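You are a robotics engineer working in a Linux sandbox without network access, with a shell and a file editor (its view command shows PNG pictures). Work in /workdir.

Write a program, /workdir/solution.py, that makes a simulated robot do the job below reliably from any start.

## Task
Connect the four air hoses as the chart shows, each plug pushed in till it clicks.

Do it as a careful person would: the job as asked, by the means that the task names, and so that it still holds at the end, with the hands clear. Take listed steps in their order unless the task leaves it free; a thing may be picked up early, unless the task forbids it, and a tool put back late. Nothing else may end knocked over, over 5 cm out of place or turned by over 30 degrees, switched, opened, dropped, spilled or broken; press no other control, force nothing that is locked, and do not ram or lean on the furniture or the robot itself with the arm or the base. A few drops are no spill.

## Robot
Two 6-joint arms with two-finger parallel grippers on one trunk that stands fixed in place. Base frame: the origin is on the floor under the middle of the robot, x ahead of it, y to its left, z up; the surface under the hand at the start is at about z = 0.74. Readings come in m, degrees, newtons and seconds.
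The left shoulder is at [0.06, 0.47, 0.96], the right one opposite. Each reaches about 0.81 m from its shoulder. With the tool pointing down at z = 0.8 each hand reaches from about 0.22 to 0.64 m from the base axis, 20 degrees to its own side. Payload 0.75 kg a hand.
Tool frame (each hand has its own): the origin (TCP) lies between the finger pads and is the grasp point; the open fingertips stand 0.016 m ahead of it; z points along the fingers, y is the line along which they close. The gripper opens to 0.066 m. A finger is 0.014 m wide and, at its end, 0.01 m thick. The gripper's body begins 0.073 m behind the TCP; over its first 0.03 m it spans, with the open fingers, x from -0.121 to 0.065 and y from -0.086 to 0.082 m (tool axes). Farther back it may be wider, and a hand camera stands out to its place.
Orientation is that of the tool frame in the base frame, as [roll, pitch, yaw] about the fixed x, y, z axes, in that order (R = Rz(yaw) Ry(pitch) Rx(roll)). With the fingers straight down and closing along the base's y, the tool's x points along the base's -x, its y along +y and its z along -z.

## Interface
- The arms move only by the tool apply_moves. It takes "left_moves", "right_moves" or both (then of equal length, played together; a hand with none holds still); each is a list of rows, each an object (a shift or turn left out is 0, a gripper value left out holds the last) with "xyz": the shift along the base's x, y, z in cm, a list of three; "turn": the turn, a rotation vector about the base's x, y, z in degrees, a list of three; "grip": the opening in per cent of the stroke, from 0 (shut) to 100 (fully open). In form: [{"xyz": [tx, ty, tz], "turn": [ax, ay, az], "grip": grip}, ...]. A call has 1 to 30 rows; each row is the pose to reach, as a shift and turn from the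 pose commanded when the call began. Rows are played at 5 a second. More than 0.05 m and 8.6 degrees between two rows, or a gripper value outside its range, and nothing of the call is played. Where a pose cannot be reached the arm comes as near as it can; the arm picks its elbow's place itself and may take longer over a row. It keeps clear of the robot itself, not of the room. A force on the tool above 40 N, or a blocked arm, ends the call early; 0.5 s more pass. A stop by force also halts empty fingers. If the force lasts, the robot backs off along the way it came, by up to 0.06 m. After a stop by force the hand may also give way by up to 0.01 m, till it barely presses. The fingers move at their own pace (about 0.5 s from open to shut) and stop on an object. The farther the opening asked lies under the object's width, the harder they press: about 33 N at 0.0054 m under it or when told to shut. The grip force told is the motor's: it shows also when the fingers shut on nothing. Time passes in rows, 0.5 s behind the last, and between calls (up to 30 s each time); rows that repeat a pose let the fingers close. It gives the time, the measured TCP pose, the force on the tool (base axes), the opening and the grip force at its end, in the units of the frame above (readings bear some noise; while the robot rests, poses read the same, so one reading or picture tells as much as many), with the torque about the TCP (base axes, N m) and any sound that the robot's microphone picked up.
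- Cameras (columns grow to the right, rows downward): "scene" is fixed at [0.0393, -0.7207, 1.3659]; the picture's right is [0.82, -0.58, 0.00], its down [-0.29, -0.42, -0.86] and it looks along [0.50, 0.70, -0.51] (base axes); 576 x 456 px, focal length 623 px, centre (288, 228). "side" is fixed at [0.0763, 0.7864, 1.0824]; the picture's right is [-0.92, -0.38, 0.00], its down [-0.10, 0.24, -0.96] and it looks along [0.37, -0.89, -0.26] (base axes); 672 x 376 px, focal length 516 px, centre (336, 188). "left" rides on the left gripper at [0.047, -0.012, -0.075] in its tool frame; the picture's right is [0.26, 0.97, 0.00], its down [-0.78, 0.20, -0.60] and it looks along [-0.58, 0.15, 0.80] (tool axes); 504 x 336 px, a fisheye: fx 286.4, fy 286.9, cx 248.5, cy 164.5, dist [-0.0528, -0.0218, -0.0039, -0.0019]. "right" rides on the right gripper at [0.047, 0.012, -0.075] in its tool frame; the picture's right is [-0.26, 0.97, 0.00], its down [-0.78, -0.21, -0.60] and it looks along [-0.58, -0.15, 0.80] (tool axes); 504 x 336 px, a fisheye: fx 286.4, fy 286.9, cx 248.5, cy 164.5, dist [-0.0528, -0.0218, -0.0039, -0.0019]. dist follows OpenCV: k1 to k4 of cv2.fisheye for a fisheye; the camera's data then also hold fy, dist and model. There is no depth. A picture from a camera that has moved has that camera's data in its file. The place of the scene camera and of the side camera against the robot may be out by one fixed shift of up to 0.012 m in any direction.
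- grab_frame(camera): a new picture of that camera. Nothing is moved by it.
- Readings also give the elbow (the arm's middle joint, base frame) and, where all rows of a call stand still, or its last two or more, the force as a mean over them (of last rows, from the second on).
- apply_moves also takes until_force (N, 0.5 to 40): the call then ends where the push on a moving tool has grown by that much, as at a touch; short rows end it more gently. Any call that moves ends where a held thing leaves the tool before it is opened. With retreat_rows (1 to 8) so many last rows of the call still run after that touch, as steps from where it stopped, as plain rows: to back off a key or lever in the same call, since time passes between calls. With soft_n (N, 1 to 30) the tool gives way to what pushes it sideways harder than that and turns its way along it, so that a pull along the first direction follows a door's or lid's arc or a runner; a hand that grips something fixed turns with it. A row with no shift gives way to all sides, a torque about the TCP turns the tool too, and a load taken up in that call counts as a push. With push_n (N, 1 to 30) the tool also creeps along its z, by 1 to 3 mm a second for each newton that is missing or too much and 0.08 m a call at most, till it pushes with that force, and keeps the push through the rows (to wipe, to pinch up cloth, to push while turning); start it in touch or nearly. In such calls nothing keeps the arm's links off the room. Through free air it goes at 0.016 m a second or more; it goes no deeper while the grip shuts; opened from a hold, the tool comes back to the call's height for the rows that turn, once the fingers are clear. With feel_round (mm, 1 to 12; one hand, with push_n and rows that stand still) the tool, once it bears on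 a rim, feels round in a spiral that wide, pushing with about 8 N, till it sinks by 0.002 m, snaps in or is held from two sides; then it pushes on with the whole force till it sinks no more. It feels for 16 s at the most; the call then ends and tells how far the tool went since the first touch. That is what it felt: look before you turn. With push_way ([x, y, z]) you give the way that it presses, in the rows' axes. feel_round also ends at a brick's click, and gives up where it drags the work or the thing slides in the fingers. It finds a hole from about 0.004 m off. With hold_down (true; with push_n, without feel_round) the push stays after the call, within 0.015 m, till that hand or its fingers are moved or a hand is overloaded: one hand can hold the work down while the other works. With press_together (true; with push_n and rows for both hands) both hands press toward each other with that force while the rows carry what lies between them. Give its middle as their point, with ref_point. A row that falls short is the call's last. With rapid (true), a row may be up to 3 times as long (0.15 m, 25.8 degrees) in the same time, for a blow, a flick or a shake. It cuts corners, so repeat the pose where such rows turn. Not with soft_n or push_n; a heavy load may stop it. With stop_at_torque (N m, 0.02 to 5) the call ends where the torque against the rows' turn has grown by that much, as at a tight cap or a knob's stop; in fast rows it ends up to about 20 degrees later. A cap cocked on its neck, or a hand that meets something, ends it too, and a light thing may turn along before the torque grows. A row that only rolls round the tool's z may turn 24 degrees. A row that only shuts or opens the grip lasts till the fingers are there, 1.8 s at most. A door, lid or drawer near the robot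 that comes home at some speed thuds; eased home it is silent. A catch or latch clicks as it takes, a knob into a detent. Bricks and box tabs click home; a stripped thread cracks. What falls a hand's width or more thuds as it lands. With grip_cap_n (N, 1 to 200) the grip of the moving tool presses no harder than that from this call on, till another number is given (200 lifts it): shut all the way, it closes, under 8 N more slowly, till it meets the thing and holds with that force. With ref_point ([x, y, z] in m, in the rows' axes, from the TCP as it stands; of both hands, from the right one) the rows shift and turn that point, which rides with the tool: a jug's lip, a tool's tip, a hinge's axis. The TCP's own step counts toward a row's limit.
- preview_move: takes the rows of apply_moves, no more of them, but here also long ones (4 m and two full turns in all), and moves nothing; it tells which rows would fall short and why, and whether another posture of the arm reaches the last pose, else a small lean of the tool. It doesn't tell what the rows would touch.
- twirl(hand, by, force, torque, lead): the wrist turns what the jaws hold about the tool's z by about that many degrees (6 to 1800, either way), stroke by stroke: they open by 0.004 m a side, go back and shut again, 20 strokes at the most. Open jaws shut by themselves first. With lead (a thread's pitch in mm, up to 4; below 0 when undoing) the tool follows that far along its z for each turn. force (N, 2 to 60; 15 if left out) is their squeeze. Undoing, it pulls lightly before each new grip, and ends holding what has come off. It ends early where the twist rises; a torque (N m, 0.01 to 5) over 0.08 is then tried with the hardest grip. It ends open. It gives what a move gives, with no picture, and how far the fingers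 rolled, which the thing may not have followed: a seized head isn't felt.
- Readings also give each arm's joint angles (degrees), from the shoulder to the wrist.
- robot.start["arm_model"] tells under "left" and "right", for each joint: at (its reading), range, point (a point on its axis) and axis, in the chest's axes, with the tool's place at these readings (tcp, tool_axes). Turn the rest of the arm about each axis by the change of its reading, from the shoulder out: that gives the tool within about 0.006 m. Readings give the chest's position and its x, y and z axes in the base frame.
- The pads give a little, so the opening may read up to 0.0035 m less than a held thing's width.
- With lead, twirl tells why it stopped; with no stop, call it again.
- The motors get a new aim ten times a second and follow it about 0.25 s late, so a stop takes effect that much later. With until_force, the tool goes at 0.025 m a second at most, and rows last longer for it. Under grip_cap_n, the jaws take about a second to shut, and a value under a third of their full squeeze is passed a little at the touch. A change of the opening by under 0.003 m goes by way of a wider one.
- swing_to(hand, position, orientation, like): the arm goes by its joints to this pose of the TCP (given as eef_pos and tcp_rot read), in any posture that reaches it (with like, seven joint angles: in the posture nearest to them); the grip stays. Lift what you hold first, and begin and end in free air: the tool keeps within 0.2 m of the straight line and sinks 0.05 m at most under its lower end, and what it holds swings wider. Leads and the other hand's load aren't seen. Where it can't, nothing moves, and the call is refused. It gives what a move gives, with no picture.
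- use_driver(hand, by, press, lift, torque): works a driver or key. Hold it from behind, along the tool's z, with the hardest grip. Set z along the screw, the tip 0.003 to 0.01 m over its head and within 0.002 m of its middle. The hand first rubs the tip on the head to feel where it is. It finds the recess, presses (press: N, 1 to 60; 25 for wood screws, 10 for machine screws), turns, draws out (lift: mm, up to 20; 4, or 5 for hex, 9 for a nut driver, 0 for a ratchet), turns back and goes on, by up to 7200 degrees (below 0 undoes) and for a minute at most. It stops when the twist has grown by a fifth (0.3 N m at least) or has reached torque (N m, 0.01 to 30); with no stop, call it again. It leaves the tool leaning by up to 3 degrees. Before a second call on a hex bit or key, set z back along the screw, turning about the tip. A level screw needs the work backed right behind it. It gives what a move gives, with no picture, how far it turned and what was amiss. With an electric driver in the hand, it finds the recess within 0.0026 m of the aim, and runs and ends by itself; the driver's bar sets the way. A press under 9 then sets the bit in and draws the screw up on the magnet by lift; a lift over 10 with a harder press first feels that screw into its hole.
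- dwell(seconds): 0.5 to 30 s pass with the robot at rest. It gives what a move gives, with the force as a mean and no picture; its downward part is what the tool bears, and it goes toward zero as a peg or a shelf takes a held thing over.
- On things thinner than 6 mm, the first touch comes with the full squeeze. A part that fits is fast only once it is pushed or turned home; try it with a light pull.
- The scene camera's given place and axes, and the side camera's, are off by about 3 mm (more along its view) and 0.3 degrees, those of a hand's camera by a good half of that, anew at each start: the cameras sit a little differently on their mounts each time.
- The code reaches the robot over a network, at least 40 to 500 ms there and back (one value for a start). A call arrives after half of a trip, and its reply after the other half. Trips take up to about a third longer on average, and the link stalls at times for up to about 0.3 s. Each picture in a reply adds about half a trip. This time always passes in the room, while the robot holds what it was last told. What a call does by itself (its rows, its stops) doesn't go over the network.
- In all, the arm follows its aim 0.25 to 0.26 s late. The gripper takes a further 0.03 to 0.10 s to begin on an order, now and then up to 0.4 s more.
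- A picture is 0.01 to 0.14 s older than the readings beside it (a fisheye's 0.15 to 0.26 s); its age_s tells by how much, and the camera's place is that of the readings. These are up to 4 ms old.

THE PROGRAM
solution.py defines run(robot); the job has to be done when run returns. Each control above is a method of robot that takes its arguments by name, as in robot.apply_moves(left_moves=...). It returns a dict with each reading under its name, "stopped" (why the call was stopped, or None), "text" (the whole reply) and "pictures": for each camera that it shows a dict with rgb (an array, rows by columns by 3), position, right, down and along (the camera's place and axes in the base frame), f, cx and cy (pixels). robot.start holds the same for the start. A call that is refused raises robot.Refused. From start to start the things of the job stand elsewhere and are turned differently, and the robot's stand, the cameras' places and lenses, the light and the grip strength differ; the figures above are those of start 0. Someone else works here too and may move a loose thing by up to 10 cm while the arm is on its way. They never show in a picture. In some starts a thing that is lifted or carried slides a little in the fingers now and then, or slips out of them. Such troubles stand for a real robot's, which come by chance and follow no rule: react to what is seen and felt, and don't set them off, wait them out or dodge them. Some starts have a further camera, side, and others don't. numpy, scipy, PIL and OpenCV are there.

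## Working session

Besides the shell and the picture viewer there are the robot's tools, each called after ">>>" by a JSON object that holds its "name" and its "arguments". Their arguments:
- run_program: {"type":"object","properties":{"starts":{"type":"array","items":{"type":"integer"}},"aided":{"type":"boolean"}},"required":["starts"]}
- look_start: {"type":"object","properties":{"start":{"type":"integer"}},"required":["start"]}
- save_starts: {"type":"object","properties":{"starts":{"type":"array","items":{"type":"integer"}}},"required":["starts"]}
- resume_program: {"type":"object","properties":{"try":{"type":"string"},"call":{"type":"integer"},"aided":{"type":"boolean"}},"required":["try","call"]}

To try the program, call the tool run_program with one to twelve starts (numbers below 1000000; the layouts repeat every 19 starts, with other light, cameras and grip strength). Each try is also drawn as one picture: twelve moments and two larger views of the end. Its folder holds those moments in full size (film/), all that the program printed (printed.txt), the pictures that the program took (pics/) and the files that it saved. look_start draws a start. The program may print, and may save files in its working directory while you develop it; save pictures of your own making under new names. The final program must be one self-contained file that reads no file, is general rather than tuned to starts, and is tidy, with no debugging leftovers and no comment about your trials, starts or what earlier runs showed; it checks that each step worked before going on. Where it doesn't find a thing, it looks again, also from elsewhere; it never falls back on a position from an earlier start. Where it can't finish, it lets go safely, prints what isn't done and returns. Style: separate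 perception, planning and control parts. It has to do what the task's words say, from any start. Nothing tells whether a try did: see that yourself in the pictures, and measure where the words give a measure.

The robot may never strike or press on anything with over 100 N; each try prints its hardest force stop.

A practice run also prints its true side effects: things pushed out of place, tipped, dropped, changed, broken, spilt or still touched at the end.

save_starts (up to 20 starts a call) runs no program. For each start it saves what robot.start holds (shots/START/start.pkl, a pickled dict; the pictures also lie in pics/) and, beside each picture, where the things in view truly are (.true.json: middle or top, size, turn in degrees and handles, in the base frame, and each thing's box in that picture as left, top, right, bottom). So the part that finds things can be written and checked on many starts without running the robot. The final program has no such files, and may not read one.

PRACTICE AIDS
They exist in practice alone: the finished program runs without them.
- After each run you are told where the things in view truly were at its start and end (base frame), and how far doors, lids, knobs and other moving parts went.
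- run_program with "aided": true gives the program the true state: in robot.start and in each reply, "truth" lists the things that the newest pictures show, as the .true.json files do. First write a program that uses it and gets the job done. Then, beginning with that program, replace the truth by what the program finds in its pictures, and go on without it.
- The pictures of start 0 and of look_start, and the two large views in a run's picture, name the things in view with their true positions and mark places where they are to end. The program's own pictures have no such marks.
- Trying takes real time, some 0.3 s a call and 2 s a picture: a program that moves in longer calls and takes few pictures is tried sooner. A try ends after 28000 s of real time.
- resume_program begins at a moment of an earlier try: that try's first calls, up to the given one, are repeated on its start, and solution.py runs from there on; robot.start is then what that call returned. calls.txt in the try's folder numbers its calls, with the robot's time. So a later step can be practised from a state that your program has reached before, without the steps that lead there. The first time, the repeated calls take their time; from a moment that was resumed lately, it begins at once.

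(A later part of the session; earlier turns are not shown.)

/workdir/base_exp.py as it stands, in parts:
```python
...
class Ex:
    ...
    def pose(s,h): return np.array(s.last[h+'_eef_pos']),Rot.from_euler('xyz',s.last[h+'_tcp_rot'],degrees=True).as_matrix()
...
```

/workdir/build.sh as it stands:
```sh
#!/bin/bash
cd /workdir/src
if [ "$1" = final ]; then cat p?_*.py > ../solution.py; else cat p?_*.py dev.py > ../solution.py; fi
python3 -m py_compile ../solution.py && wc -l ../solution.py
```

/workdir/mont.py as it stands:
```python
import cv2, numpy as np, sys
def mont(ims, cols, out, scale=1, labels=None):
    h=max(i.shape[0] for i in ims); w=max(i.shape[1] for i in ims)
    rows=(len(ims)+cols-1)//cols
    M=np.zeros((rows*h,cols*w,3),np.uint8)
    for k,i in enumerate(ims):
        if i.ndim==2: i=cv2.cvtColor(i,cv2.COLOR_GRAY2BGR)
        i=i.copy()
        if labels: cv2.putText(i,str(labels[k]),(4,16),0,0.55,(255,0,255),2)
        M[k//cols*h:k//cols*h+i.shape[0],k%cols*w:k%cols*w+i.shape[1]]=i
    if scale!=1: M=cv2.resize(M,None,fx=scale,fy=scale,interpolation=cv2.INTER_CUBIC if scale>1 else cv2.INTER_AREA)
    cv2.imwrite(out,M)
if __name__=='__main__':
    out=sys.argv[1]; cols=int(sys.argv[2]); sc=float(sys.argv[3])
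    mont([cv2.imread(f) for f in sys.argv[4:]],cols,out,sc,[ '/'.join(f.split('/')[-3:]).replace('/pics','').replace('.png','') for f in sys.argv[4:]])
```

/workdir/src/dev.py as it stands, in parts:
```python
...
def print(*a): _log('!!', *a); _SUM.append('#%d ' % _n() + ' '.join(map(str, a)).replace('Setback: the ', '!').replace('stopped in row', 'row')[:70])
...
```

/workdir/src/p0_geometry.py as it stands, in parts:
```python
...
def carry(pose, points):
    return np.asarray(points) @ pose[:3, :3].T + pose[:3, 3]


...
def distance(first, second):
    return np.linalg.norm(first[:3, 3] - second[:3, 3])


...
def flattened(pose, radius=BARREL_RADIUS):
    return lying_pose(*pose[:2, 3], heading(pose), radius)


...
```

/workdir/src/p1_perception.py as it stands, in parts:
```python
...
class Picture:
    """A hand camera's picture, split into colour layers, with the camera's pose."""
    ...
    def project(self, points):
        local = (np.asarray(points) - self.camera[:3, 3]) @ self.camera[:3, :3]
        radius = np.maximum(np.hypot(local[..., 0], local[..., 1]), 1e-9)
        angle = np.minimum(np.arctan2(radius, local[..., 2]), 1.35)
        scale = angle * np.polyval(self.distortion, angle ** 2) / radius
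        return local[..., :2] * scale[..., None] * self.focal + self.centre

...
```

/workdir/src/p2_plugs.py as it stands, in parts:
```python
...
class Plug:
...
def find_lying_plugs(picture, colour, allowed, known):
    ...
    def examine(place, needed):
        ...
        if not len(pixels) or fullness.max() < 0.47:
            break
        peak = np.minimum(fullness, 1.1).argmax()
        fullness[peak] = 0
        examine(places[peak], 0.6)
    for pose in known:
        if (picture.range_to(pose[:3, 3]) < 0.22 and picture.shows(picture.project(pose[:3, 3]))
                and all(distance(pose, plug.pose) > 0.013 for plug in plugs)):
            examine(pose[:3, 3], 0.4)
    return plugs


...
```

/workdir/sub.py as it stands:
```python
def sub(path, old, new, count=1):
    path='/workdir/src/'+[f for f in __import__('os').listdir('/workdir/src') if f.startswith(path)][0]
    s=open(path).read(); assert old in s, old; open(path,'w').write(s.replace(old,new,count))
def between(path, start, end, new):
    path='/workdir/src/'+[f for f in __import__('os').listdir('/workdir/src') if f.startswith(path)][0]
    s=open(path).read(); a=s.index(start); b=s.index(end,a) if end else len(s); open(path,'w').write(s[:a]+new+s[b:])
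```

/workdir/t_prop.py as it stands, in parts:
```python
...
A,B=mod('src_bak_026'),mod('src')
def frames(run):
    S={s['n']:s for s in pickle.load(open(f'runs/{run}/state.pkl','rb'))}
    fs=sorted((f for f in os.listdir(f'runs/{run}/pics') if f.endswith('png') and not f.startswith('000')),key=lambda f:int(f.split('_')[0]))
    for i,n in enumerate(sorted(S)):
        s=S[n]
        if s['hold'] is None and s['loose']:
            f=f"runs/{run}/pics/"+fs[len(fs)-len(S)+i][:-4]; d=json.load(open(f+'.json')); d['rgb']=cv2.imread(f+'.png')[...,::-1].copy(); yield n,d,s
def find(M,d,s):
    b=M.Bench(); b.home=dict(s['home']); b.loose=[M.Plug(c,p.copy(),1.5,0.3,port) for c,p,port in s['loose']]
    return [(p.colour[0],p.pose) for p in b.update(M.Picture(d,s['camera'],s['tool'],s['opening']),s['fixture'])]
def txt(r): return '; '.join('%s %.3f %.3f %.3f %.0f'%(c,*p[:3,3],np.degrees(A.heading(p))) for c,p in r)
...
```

```bash
cd /workdir && cat o1.txt | tail -2; cat > t_prop2.py <<'E'
import sys; a=sys.argv[1:]; sys.argv=sys.argv[:1]
from t_prop import *
from mont import mont
ims=[];lab=[]
for x in a:
    run,m=x.split(':')
    for n,d,s in frames(run):
        if n==int(m):
            im=d['rgb'][...,::-1].copy(); pic=B.Picture(d,s['camera'],s['tool'],s['opening'])
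            for c,p in find(B,d,s):
                for P in (B.BARREL,B.NIPPLE):
                    u=pic.project(B.carry(p,P)); cv2.polylines(im,[cv2.convexHull(np.round(u*16).astype(np.int32))],True,(255,0,255),1,cv2.LINE_AA,4)
            print(x,txt(find(B,d,s)),'| known',txt([(c[0],p) for c,p,_ in s['loose']])); ims.append(im); lab.append(x)
mont(ims,2,'v/a.png',1,lab)
E
python3 t_prop2.py 026_start127:85 023_start115:262 023_start126:194 023_start127:276
```

```text
026_start58 79 frames
026_start77 69 frames
026_start127:85 g 0.446 -0.250 0.749 83; g 0.387 -0.238 0.744 84 | known g 0.446 -0.250 0.749 83; r 0.412 0.114 0.748 -80; y 0.415 -0.090 0.748 69; g 0.390 -0.241 0.747 82; b 0.344 0.002 0.748 -122; y 0.362 -0.071 0.748 71; b 0.296 0.031 0.748 -122
023_start115:262 b 0.337 0.184 0.749 -68 | known b 0.287 0.160 0.747 -66; b 0.338 0.185 0.749 -68
023_start126:194 r 0.415 0.103 0.747 -112; y 0.333 -0.127 0.750 165; y 0.353 -0.049 0.749 157 | known b 0.368 0.042 0.748 -113; r 0.425 0.114 0.748 -67; y 0.331 -0.129 0.748 163; y 0.352 -0.049 0.749 158
023_start127:276 r 0.468 0.112 0.748 100 | known r 0.461 0.107 0.748 -24
```

View /workdir/v/a.png

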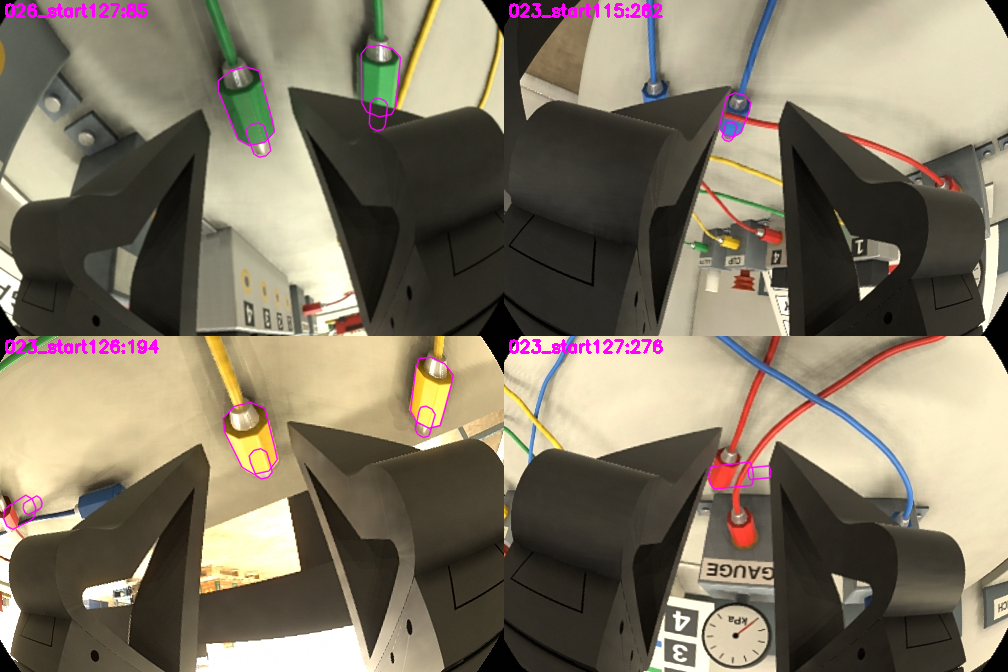

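```bash
cd /workdir && python3 - <<'E'
from sub import *
sub('p2','''            examine(pose[:3, 3], 0.4)
''','''            propped = distance(pose, flattened(pose)) > 0.005
            examine((pose if propped else flattened(pose))[:3, 3], 0.4)
''')
E
export OMP_NUM_THREADS=1 OPENBLAS_NUM_THREADS=1; (python3 t_prop.py 026_start96 026_start108 026_start127 > o1.txt 2>&1 &) ; python3 t_prop.py 023_start115 023_start126 023_start127 023_start97 > o2.txt 2>&1; sleep 5; cat o1.txt o2.txt; diff src/p2_plugs.py src_bak_026/p2_plugs.py
```

```text
026_start96 277 old:  | new: g 0.408 0.058 0.769 56
026_start96 286 old:  | new: g 0.407 0.058 0.769 54
026_start96 293 old: g 0.421 0.076 0.748 45 | new: g 0.408 0.060 0.769 54
026_start96 302 old: g 0.409 0.061 0.766 54 | new: g 0.408 0.059 0.768 55
026_start96 304 old:  | new: g 0.407 0.058 0.768 55
026_start96 317 old:  | new: g 0.408 0.060 0.768 54
026_start96 326 old:  | new: g 0.408 0.058 0.769 55
026_start96 345 old: g 0.405 0.054 0.763 58 | new: g 0.405 0.053 0.764 59
026_start96 92 frames
026_start108 61 frames
026_start127 54 frames
023_start115 75 frames
023_start126 73 frames
023_start127 74 frames
023_start97 68 frames
88d87
< HIGHEST_PROP = 0.03
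92c91
<     """A plug's pose near a rough one, level with that or else propped up on something;
---
>     """A plug's pose near a rough one, flat on the table or else propped up on something;
99c98
<         if (propped and -0.002 < propped.pose[2, 3] - TABLE_Z - BARREL_RADIUS < HIGHEST_PROP
---
>         if (propped and -0.002 < propped.pose[2, 3] - rough[2, 3] < 0.02
107a107
>     level = TABLE_Z + BARREL_RADIUS
112c112
<     places = picture.on_level(pixels, TABLE_Z + BARREL_RADIUS)
---
>     places = picture.on_level(pixels, level)
118c118
<         poses = [frame(turn(Z, yaw), place) for yaw in np.radians(np.arange(0, 180, 10))]
---
>         poses = [lying_pose(*place[:2], yaw) for yaw in np.radians(np.arange(0, 180, 10))]
120c120
<         pose = frame(pose[:3, :3], picture.on_level(middle, place[2]))
---
>         pose = frame(pose[:3, :3], picture.on_level(middle, level))
139,140c139
<             propped = distance(pose, flattened(pose)) > 0.005
<             examine((pose if propped else flattened(pose))[:3, 3], 0.4)
---
>             examine(pose[:3, 3], 0.4)
```

```bash
cd /workdir && ./build.sh final && awk 'length>112' solution.py | wc -l && grep -nE "pickle|open\(|truth|debug|TODO" solution.py; python3 -m pyflakes solution.py 2>&1 | head; cp solution.py solution_final_027.py; cp -r src src_bak_027; md5sum solution.py
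```

```text
2396 ../solution.py
0
python3.13: No module named pyflakes
4e4aa0385fb128ac8feec6c75b1032c6  solution.py
```

>>> {"name": "run_program", "arguments": {"starts": [210,211,212,213,214,215,216,217,218,219], "aided": false}}

```text
start 210: the program ran to its end; ended at 691 s after 385 calls; force stops 0; side effects: none; picture: runs/027_start210/film.png
truly, at the start (base frame, m): blue air hose middle [0.261, 0.292, 0.743]; blue hose plug middle [0.286, 0.161, 0.748], turned 26.0 degrees; blue hose plug middle [0.338, 0.183, 0.748], turned 26.0 degrees; yellow air hose middle [0.375, -0.081, 0.743]; yellow hose plug middle [0.366, 0.05, 0.748], turned -1.0 degrees; yellow hose plug middle [0.422, 0.046, 0.748], turned -1.0 degrees; red air hose middle [0.426, 0.365, 0.743]; red hose plug middle [0.4, 0.234, 0.748], turned 4.0 degrees; red hose plug middle [0.456, 0.235, 0.748], turned 4.0 degrees; green air hose middle [0.44, -0.215, 0.743]; green hose plug middle [0.417, -0.084, 0.748], turned 0.0 degrees; green hose plug middle [0.473, -0.086, 0.748], turned 0.0 degrees
truly, at the end (base frame, m): blue air hose middle [0.393, 0.223, 0.759]; blue hose plug middle [0.494, 0.078, 0.78], turned -166.0 degrees; blue hose plug middle [0.494, 0.385, 0.78], turned -116.0 degrees; yellow air hose middle [0.379, 0.052, 0.758]; yellow hose plug middle [0.494, 0.166, 0.78], turned 40.0 degrees; yellow hose plug middle [0.494, -0.072, 0.78], turned 134.0 degrees; red air hose middle [0.392, 0.171, 0.758]; red hose plug middle [0.494, 0.034, 0.78], turned -91.0 degrees; red hose plug middle [0.494, 0.272, 0.78], turned -48.0 degrees; green air hose middle [0.392, -0.032, 0.76]; green hose plug middle [0.494, 0.122, 0.78], turned -88.0 degrees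; green hose plug middle [0.494, -0.185, 0.78], turned 32.0 degrees
Setback: the green plug can't be put in as it is held.
Setback: the left arm: stopped in row 16 (left hand): the arm was blocked; the commanded pose is now the measured one.

start 211: the program ran to its end; ended at 518 s after 310 calls; force stops 0; side effects: none; picture: runs/027_start211/film.png
truly, at the start (base frame, m): blue air hose middle [0.378, 0.098, 0.743]; blue hose plug middle [0.376, -0.008, 0.748], turned -19.0 degrees; blue hose plug middle [0.428, -0.029, 0.748], turned -16.0 degrees; yellow air hose middle [0.328, -0.338, 0.743]; yellow hose plug middle [0.282, -0.213, 0.748], turned 11.0 degrees; yellow hose plug middle [0.338, -0.205, 0.748], turned 11.0 degrees; red air hose middle [0.373, 0.259, 0.743]; red hose plug middle [0.399, 0.129, 0.748], turned 22.0 degrees; red hose plug middle [0.45, 0.151, 0.748], turned 26.0 degrees; green air hose middle [0.36, -0.178, 0.743]; green hose plug middle [0.275, -0.069, 0.748], turned 11.0 degrees; green hose plug middle [0.33, -0.063, 0.748], turned 9.0 degrees
truly, at the end (base frame, m): blue air hose middle [0.434, 0.076, 0.769]; blue hose plug middle [0.494, -0.072, 0.78], turned 90.0 degrees; blue hose plug middle [0.494, 0.235, 0.78], turned 111.0 degrees; yellow air hose middle [0.378, -0.104, 0.759]; yellow hose plug middle [0.494, 0.016, 0.78], turned -11.0 degrees; yellow hose plug middle [0.494, -0.222, 0.78], turned -51.0 degrees; red air hose middle [0.378, 0.003, 0.758]; red hose plug middle [0.494, -0.116, 0.78], turned -173.0 degrees; red hose plug middle [0.493, 0.122, 0.78], turned 91.0 degrees; green air hose middle [0.395, -0.187, 0.76]; green hose plug middle [0.494, -0.028, 0.78], turned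 -23.0 degrees; green hose plug middle [0.494, -0.335, 0.78], turned -77.0 degrees
Setback: the blue plug can't be put in as it is held.

start 212: the program ran to its end; ended at 480 s after 285 calls; force stops 0; side effects: none; picture: runs/027_start212/film.png
truly, at the start (base frame, m): blue air hose middle [0.282, 0.129, 0.743]; blue hose plug middle [0.281, -0.004, 0.748], turned 13.0 degrees; blue hose plug middle [0.336, 0.007, 0.748], turned 14.0 degrees; yellow air hose middle [0.302, -0.241, 0.743]; yellow hose plug middle [0.259, -0.115, 0.748], turned 10.0 degrees; yellow hose plug middle [0.315, -0.108, 0.748], turned 10.0 degrees; red air hose middle [0.312, 0.247, 0.744]; red hose plug middle [0.303, 0.116, 0.748], turned -3.0 degrees; red hose plug middle [0.36, 0.122, 0.748], turned 12.0 degrees; green air hose middle [0.421, -0.211, 0.743]; green hose plug middle [0.411, -0.079, 0.748], turned -5.0 degrees; green hose plug middle [0.466, -0.086, 0.748], turned -5.0 degrees; hose chart middle [0.709, 0.075, 0.898], turned -99.0 degrees
truly, at the end (base frame, m): blue air hose middle [0.392, 0.132, 0.76]; blue hose plug middle [0.494, -0.022, 0.78], turned 100.0 degrees; blue hose plug middle [0.494, 0.285, 0.78], turned 95.0 degrees; yellow air hose middle [0.378, -0.054, 0.759]; yellow hose plug middle [0.494, 0.066, 0.78], turned 30.0 degrees; yellow hose plug middle [0.494, -0.172, 0.78], turned -35.0 degrees; red air hose middle [0.377, 0.055, 0.758]; red hose plug middle [0.494, -0.066, 0.779], turned 122.0 degrees; red hose plug middle [0.494, 0.172, 0.78], turned 120.0 degrees; green air hose middle [0.393, -0.131, 0.759]; green hose plug middle [0.494, 0.022, 0.78], turned 42.0 degrees; green hose plug middle [0.494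, -0.285, 0.779], turned 82.0 degrees

start 213: the program ran to its end; ended at 480 s after 285 calls; force stops 0; side effects: none; picture: runs/027_start213/film.png
truly, at the start (base frame, m): blue air hose middle [0.28, 0.17, 0.743]; blue hose plug middle [0.268, 0.037, 0.748], turned 10.0 degrees; blue hose plug middle [0.324, 0.044, 0.748], turned 10.0 degrees; yellow air hose middle [0.253, -0.287, 0.743]; yellow hose plug middle [0.276, -0.156, 0.748], turned -20.0 degrees; yellow hose plug middle [0.328, -0.177, 0.748], turned -19.0 degrees; red air hose middle [0.359, 0.1, 0.743]; red hose plug middle [0.34, -0.036, 0.748], turned 20.0 degrees; red hose plug middle [0.394, -0.02, 0.748], turned 20.0 degrees; green air hose middle [0.435, -0.395, 0.743]; green hose plug middle [0.374, -0.277, 0.748], turned 18.0 degrees; green hose plug middle [0.428, -0.262, 0.748], turned 18.0 degrees
truly, at the end (base frame, m): blue air hose middle [0.391, 0.031, 0.762]; blue hose plug middle [0.494, -0.122, 0.78], turned -173.0 degrees; blue hose plug middle [0.494, 0.185, 0.78], turned -147.0 degrees; yellow air hose middle [0.382, -0.143, 0.756]; yellow hose plug middle [0.494, -0.034, 0.78], turned -4.0 degrees; yellow hose plug middle [0.494, -0.272, 0.78], turned 80.0 degrees; red air hose middle [0.38, -0.035, 0.759]; red hose plug middle [0.494, -0.166, 0.78], turned -16.0 degrees; red hose plug middle [0.494, 0.072, 0.78], turned -155.0 degrees; green air hose middle [0.436, -0.234, 0.769]; green hose plug middle [0.494, -0.078, 0.78], turned 157.0 degrees; green hose plug middle [0.494, -0.385, 0.78], turned 145.0 degrees
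Setback: the green plug can't be put in as it is held.

start 214: the program ran to its end; ended at 633 s after 322 calls; force stops 0; side effects: none; picture: runs/027_start214/film.png
truly, at the start (base frame, m): blue air hose middle [0.259, 0.203, 0.743]; blue hose plug middle [0.32, 0.084, 0.748], turned 43.0 degrees; blue hose plug middle [0.363, 0.12, 0.748], turned 43.0 degrees; yellow air hose middle [0.258, -0.265, 0.743]; yellow hose plug middle [0.292, -0.136, 0.748], turned -24.0 degrees; yellow hose plug middle [0.342, -0.162, 0.748], turned -24.0 degrees; red air hose middle [0.472, 0.3, 0.743]; red hose plug middle [0.427, 0.185, 0.748], turned -22.0 degrees; red hose plug middle [0.478, 0.163, 0.748], turned -21.0 degrees; green air hose middle [0.387, -0.215, 0.743]; green hose plug middle [0.394, -0.082, 0.748], turned -12.0 degrees; green hose plug middle [0.448, -0.097, 0.748], turned -12.0 degrees
truly, at the end (base frame, m): blue air hose middle [0.395, 0.174, 0.762]; blue hose plug middle [0.494, 0.028, 0.78], turned 52.0 degrees; blue hose plug middle [0.494, 0.335, 0.78], turned 153.0 degrees; yellow air hose middle [0.379, -0.014, 0.762]; yellow hose plug middle [0.494, 0.116, 0.78], turned 84.0 degrees; yellow hose plug middle [0.494, -0.122, 0.78], turned 99.0 degrees; red air hose middle [0.387, 0.125, 0.756]; red hose plug middle [0.494, -0.016, 0.78], turned 133.0 degrees; red hose plug middle [0.494, 0.222, 0.78], turned -123.0 degrees; green air hose middle [0.393, -0.081, 0.759]; green hose plug middle [0.494, 0.072, 0.78], turned 89.0 degrees; green hose plug middle [0.494, -0.235, 0.78], turned -56.0 degrees

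start 215: the program ran to its end; ended at 455 s after 261 calls; force stops 1, the hardest at 40 N; side effects: none; picture: runs/027_start215/film.png
truly, at the start (base frame, m): blue air hose middle [0.301, 0.195, 0.743]; blue hose plug middle [0.351, 0.071, 0.748], turned 37.0 degrees; blue hose plug middle [0.398, 0.103, 0.748], turned 37.0 degrees; yellow air hose middle [0.355, -0.236, 0.743]; yellow hose plug middle [0.264, -0.139, 0.748], turned 34.0 degrees; yellow hose plug middle [0.313, -0.11, 0.748], turned 38.0 degrees; red air hose middle [0.391, 0.341, 0.743]; red hose plug middle [0.401, 0.208, 0.748], turned 19.0 degrees; red hose plug middle [0.455, 0.223, 0.748], turned 19.0 degrees; green air hose middle [0.362, -0.162, 0.748]; green hose plug middle [0.318, -0.037, 0.748], turned 0.0 degrees; green hose plug middle [0.374, -0.033, 0.748], turned 9.0 degrees; hose chart middle [0.758, 0.148, 0.898], turned -96.0 degrees
truly, at the end (base frame, m): blue air hose middle [0.392, 0.181, 0.758]; blue hose plug middle [0.494, 0.028, 0.78], turned 172.0 degrees; blue hose plug middle [0.494, 0.335, 0.78], turned 161.0 degrees; yellow air hose middle [0.378, -0.004, 0.759]; yellow hose plug middle [0.494, 0.116, 0.78], turned -8.0 degrees; yellow hose plug middle [0.494, -0.122, 0.78], turned -57.0 degrees; red air hose middle [0.378, 0.103, 0.758]; red hose plug middle [0.494, -0.016, 0.78], turned 100.0 degrees; red hose plug middle [0.494, 0.222, 0.78], turned 118.0 degrees; green air hose middle [0.392, -0.083, 0.76]; green hose plug middle [0.494, 0.072, 0.779], turned 85.0 degrees; green hose plug middle [0.494, -0.235, 0.78], turned -28.0 degrees
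Setback: the right arm: stopped in row 4 (right hand): the force on the tool passed its limit at 40 N (the readings are from after the stop); the commanded pose is now the measured one.

start 216: the program ran to its end; ended at 647 s after 335 calls; force stops 0; side effects: none; picture: runs/027_start216/film.png
truly, at the start (base frame, m): blue air hose middle [0.394, 0.172, 0.745]; blue hose plug middle [0.41, 0.039, 0.748], turned 27.0 degrees; blue hose plug middle [0.458, 0.058, 0.748], turned 24.0 degrees; yellow air hose middle [0.335, -0.211, 0.743]; yellow hose plug middle [0.286, -0.087, 0.748], turned 13.0 degrees; yellow hose plug middle [0.341, -0.078, 0.748], turned 12.0 degrees; red air hose middle [0.368, 0.197, 0.744]; red hose plug middle [0.308, 0.077, 0.748], turned -9.0 degrees; red hose plug middle [0.363, 0.065, 0.748], turned -21.0 degrees; green air hose middle [0.417, -0.286, 0.761]; green hose plug middle [0.415, -0.156, 0.748], turned -178.0 degrees; green hose plug middle [0.472, -0.168, 0.748], turned 161.0 degrees
truly, at the end (base frame, m): blue air hose middle [0.393, 0.183, 0.76]; blue hose plug middle [0.494, 0.028, 0.78], turned -91.0 degrees; blue hose plug middle [0.494, 0.335, 0.78], turned 91.0 degrees; yellow air hose middle [0.391, -0.03, 0.755]; yellow hose plug middle [0.494, 0.116, 0.78], turned 51.0 degrees; yellow hose plug middle [0.494, -0.122, 0.78], turned 51.0 degrees; red air hose middle [0.378, 0.105, 0.757]; red hose plug middle [0.494, -0.016, 0.78], turned -157.0 degrees; red hose plug middle [0.494, 0.222, 0.78], turned -113.0 degrees; green air hose middle [0.421, -0.08, 0.764]; green hose plug middle [0.493, -0.235, 0.78], turned 138.0 degrees; green hose plug middle [0.494, 0.072,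 0.78], turned 92.0 degrees
Setback: the green plug isn't where it was.

start 217: the program ran to its end; ended at 461 s after 279 calls; force stops 0; side effects: none; picture: runs/027_start217/film.png
truly, at the start (base frame, m): blue air hose middle [0.287, 0.179, 0.743]; blue hose plug middle [0.248, 0.051, 0.748], turned -2.0 degrees; blue hose plug middle [0.304, 0.047, 0.748], turned -2.0 degrees; yellow air hose middle [0.337, -0.241, 0.743]; yellow hose plug middle [0.298, -0.114, 0.748], turned 8.0 degrees; yellow hose plug middle [0.353, -0.109, 0.748], turned 8.0 degrees; red air hose middle [0.358, 0.088, 0.743]; red hose plug middle [0.297, -0.034, 0.748], turned -3.0 degrees; red hose plug middle [0.353, -0.04, 0.748], turned -3.0 degrees; green air hose middle [0.458, -0.279, 0.743]; green hose plug middle [0.391, -0.179, 0.748], turned 42.0 degrees; green hose plug middle [0.435, -0.144, 0.748], turned 43.0 degrees
truly, at the end (base frame, m): blue air hose middle [0.392, 0.08, 0.761]; blue hose plug middle [0.494, -0.072, 0.78], turned 93.0 degrees; blue hose plug middle [0.494, 0.235, 0.78], turned 105.0 degrees; yellow air hose middle [0.378, -0.104, 0.758]; yellow hose plug middle [0.494, 0.016, 0.78], turned -52.0 degrees; yellow hose plug middle [0.494, -0.222, 0.78], turned -35.0 degrees; red air hose middle [0.378, 0.01, 0.758]; red hose plug middle [0.494, -0.116, 0.78], turned -36.0 degrees; red hose plug middle [0.494, 0.122, 0.78], turned 180.0 degrees; green air hose middle [0.394, -0.179, 0.758]; green hose plug middle [0.494, -0.028, 0.78], turned -157.0 degrees; green hose plug middle [0.494, -0.335, 0.78], turned -153.0 degrees

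start 218: the program ran to its end; ended at 559 s after 299 calls; force stops 0; side effects: none; picture: runs/027_start218/film.png
truly, at the start (base frame, m): blue air hose middle [0.378, 0.158, 0.746]; blue hose plug middle [0.349, 0.045, 0.748], turned -23.0 degrees; blue hose plug middle [0.4, 0.022, 0.748], turned -22.0 degrees; yellow air hose middle [0.46, -0.179, 0.743]; yellow hose plug middle [0.412, -0.054, 0.748], turned 12.0 degrees; yellow hose plug middle [0.468, -0.046, 0.748], turned 12.0 degrees; red air hose middle [0.39, 0.224, 0.743]; red hose plug middle [0.411, 0.092, 0.748], turned 29.0 degrees; red hose plug middle [0.463, 0.112, 0.748], turned 24.0 degrees; green air hose middle [0.511, -0.258, 0.744]; green hose plug middle [0.464, -0.141, 0.748], turned 22.0 degrees; green hose plug middle [0.517, -0.123, 0.748], turned 23.0 degrees
truly, at the end (base frame, m): blue air hose middle [0.447, 0.115, 0.764]; blue hose plug middle [0.544, -0.022, 0.78], turned 92.0 degrees; blue hose plug middle [0.544, 0.285, 0.78], turned 136.0 degrees; yellow air hose middle [0.429, -0.056, 0.758]; yellow hose plug middle [0.544, 0.066, 0.78], turned -44.0 degrees; yellow hose plug middle [0.543, -0.172, 0.78], turned 94.0 degrees; red air hose middle [0.433, 0.071, 0.761]; red hose plug middle [0.544, -0.066, 0.78], turned -91.0 degrees; red hose plug middle [0.544, 0.172, 0.78], turned -168.0 degrees; green air hose middle [0.441, -0.13, 0.761]; green hose plug middle [0.544, 0.022, 0.78], turned 94.0 degrees; green hose plug middle [0.543, -0.285, 0.78], turned 176.0 degrees

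start 219: the program ran to its end; ended at 502 s after 275 calls; force stops 0; side effects: none; picture: runs/027_start219/film.png
truly, at the start (base frame, m): blue air hose middle [0.315, 0.075, 0.743]; blue hose plug middle [0.295, -0.057, 0.748], turned 6.0 degrees; blue hose plug middle [0.35, -0.053, 0.748], turned 6.0 degrees; yellow air hose middle [0.298, -0.376, 0.743]; yellow hose plug middle [0.265, -0.247, 0.748], turned 5.0 degrees; yellow hose plug middle [0.321, -0.245, 0.748], turned 5.0 degrees; red air hose middle [0.377, 0.178, 0.743]; red hose plug middle [0.376, 0.045, 0.748], turned 14.0 degrees; red hose plug middle [0.43, 0.057, 0.748], turned 15.0 degrees; green air hose middle [0.445, -0.371, 0.743]; green hose plug middle [0.398, -0.247, 0.748], turned 11.0 degrees; green hose plug middle [0.453, -0.238, 0.748], turned 11.0 degrees
truly, at the end (base frame, m): blue air hose middle [0.393, 0.021, 0.762]; blue hose plug middle [0.494, -0.122, 0.78], turned 144.0 degrees; blue hose plug middle [0.494, 0.185, 0.78], turned 154.0 degrees; yellow air hose middle [0.379, -0.154, 0.757]; yellow hose plug middle [0.494, -0.034, 0.779], turned -62.0 degrees; yellow hose plug middle [0.494, -0.272, 0.78], turned -1.0 degrees; red air hose middle [0.384, -0.026, 0.76]; red hose plug middle [0.494, -0.166, 0.78], turned 115.0 degrees; red hose plug middle [0.494, 0.072, 0.78], turned -178.0 degrees; green air hose middle [0.393, -0.233, 0.759]; green hose plug middle [0.494, -0.078, 0.78], turned -34.0 degrees; green hose plug middle [0.494, -0.385, 0.78], turned -83.0 degrees
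```

```bash
cd /workdir && cat t_final.py; grep -nE "force on the tool|blocked|stopped" runs/027_start215/calls.txt runs/027_start210/calls.txt | cut -c1-260; head -5 runs/027_start215/calls.txt | cut -c1-250
```

```text
import sys, os, cv2
from mont import mont
ims=[];lab=[]
for a in sys.argv[1:]:
    run,ns=a.split(':')
    calls=[int(l.split()[0]) for l in open(f'runs/{run}/calls.txt') if 'grab_frame' in l]
    fs=sorted((f for f in os.listdir(f'runs/{run}/pics') if f.endswith('png') and not f.startswith('000')),key=lambda f:int(f.split('_')[0]))
    m=dict(zip(calls,fs[len(fs)-len(calls):]))
    for n in ns.split(','):
        n=max(k for k in m if k<=int(n)); ims.append(cv2.imread(f'runs/{run}/pics/'+m[n])); lab.append(f'{run}#{n} {m[n]}')
mont(ims,3 if len(ims)>4 else 2,'v/a.png',1,lab)
1 1.0 s swing_to
2 4.5 s apply_moves
3 5.4 s swing_to
4 7.7 s apply_moves
5 7.8 s grab_frame
```

View /workdir/runs/027_start215/film.png

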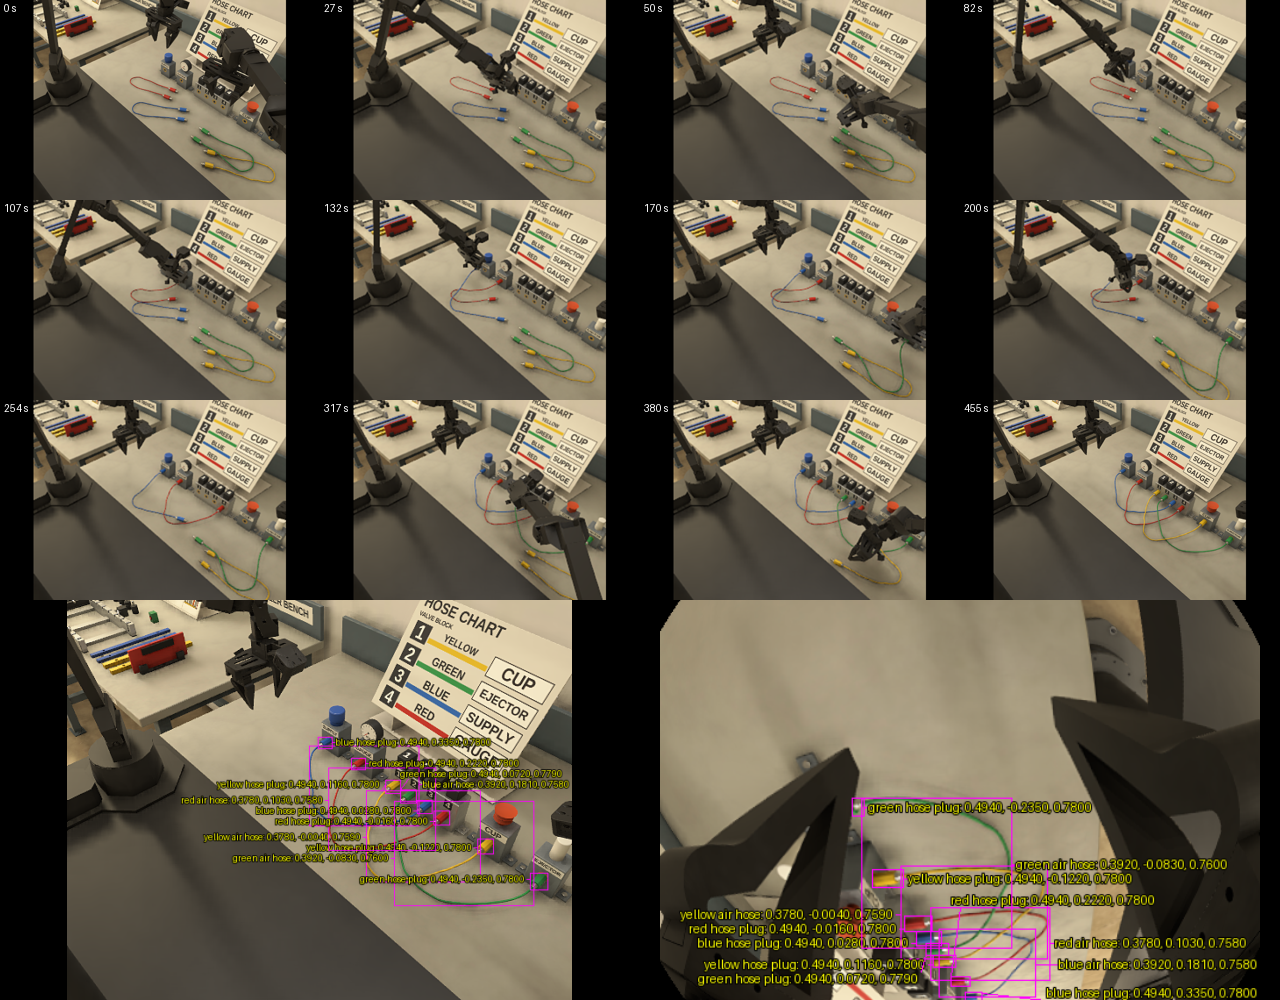

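```bash
cd /workdir && for r in 215 210; do echo == $r; grep -n -B6 -A3 swing_to runs/027_start$r/calls.txt | tail -n +8 | cut -d- -f2- | tr '\n' ';' | cut -c1-900; echo; done; ls runs/027_start215 runs/027_start215/film | tr '\n' ' '
```

```text
== 215
180 314.7 s apply_moves;181 314.9 s grab_frame;182 316.5 s apply_moves;183 319.0 s apply_moves;184 320.7 s apply_moves;185 322.4 s apply_moves;186:186 323.3 s swing_to;187 324.8 s apply_moves;188 326.1 s apply_moves;189 327.8 s apply_moves;

== 210
187 346.0 s grab_frame;188 348.3 s apply_moves;189 349.6 s apply_moves;190 350.7 s apply_moves;191 352.4 s apply_moves;192 356.6 s apply_moves;193:193 357.5 s swing_to;194 362.1 s apply_moves;195 363.7 s apply_moves;196 365.4 s apply_moves;

runs/027_start215: calls.txt film film.png pics printed.txt solution.py  runs/027_start215/film: 00_0s.png 01_27s.png 02_50s.png 03_82s.png 04_107s.png 05_132s.png 06_170s.png 07_200s.png 08_254s.png 09_317s.png 10_380s.png 11_455s.png 
```

```bash
cd /workdir && sed -n 176,196p runs/027_start215/calls.txt | tr '\n' ';'; echo; sed -n 183,205p runs/027_start210/calls.txt | tr '\n' ';'; python3 t_final.py 027_start215:179,181,192 027_start210:187,198,203
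```

```text
176 305.0 s grab_frame;177 310.6 s apply_moves;178 312.9 s apply_moves;179 313.1 s grab_frame;180 314.7 s apply_moves;181 314.9 s grab_frame;182 316.5 s apply_moves;183 319.0 s apply_moves;184 320.7 s apply_moves;185 322.4 s apply_moves;186 323.3 s swing_to;187 324.8 s apply_moves;188 326.1 s apply_moves;189 327.8 s apply_moves;190 328.0 s grab_frame;191 330.9 s apply_moves;192 331.1 s grab_frame;193 336.8 s apply_moves;194 336.9 s grab_frame;195 339.3 s apply_moves;196 339.5 s grab_frame;
183 341.2 s grab_frame;184 343.2 s apply_moves;185 344.3 s apply_moves;186 345.6 s apply_moves;187 346.0 s grab_frame;188 348.3 s apply_moves;189 349.6 s apply_moves;190 350.7 s apply_moves;191 352.4 s apply_moves;192 356.6 s apply_moves;193 357.5 s swing_to;194 362.1 s apply_moves;195 363.7 s apply_moves;196 365.4 s apply_moves;197 366.5 s apply_moves;198 368.4 s apply_moves;199 371.9 s apply_moves;200 372.0 s grab_frame;201 373.0 s grab_frame;202 379.2 s apply_moves;203 379.4 s grab_frame;204 385.5 s apply_moves;205 391.1 s apply_moves;
```

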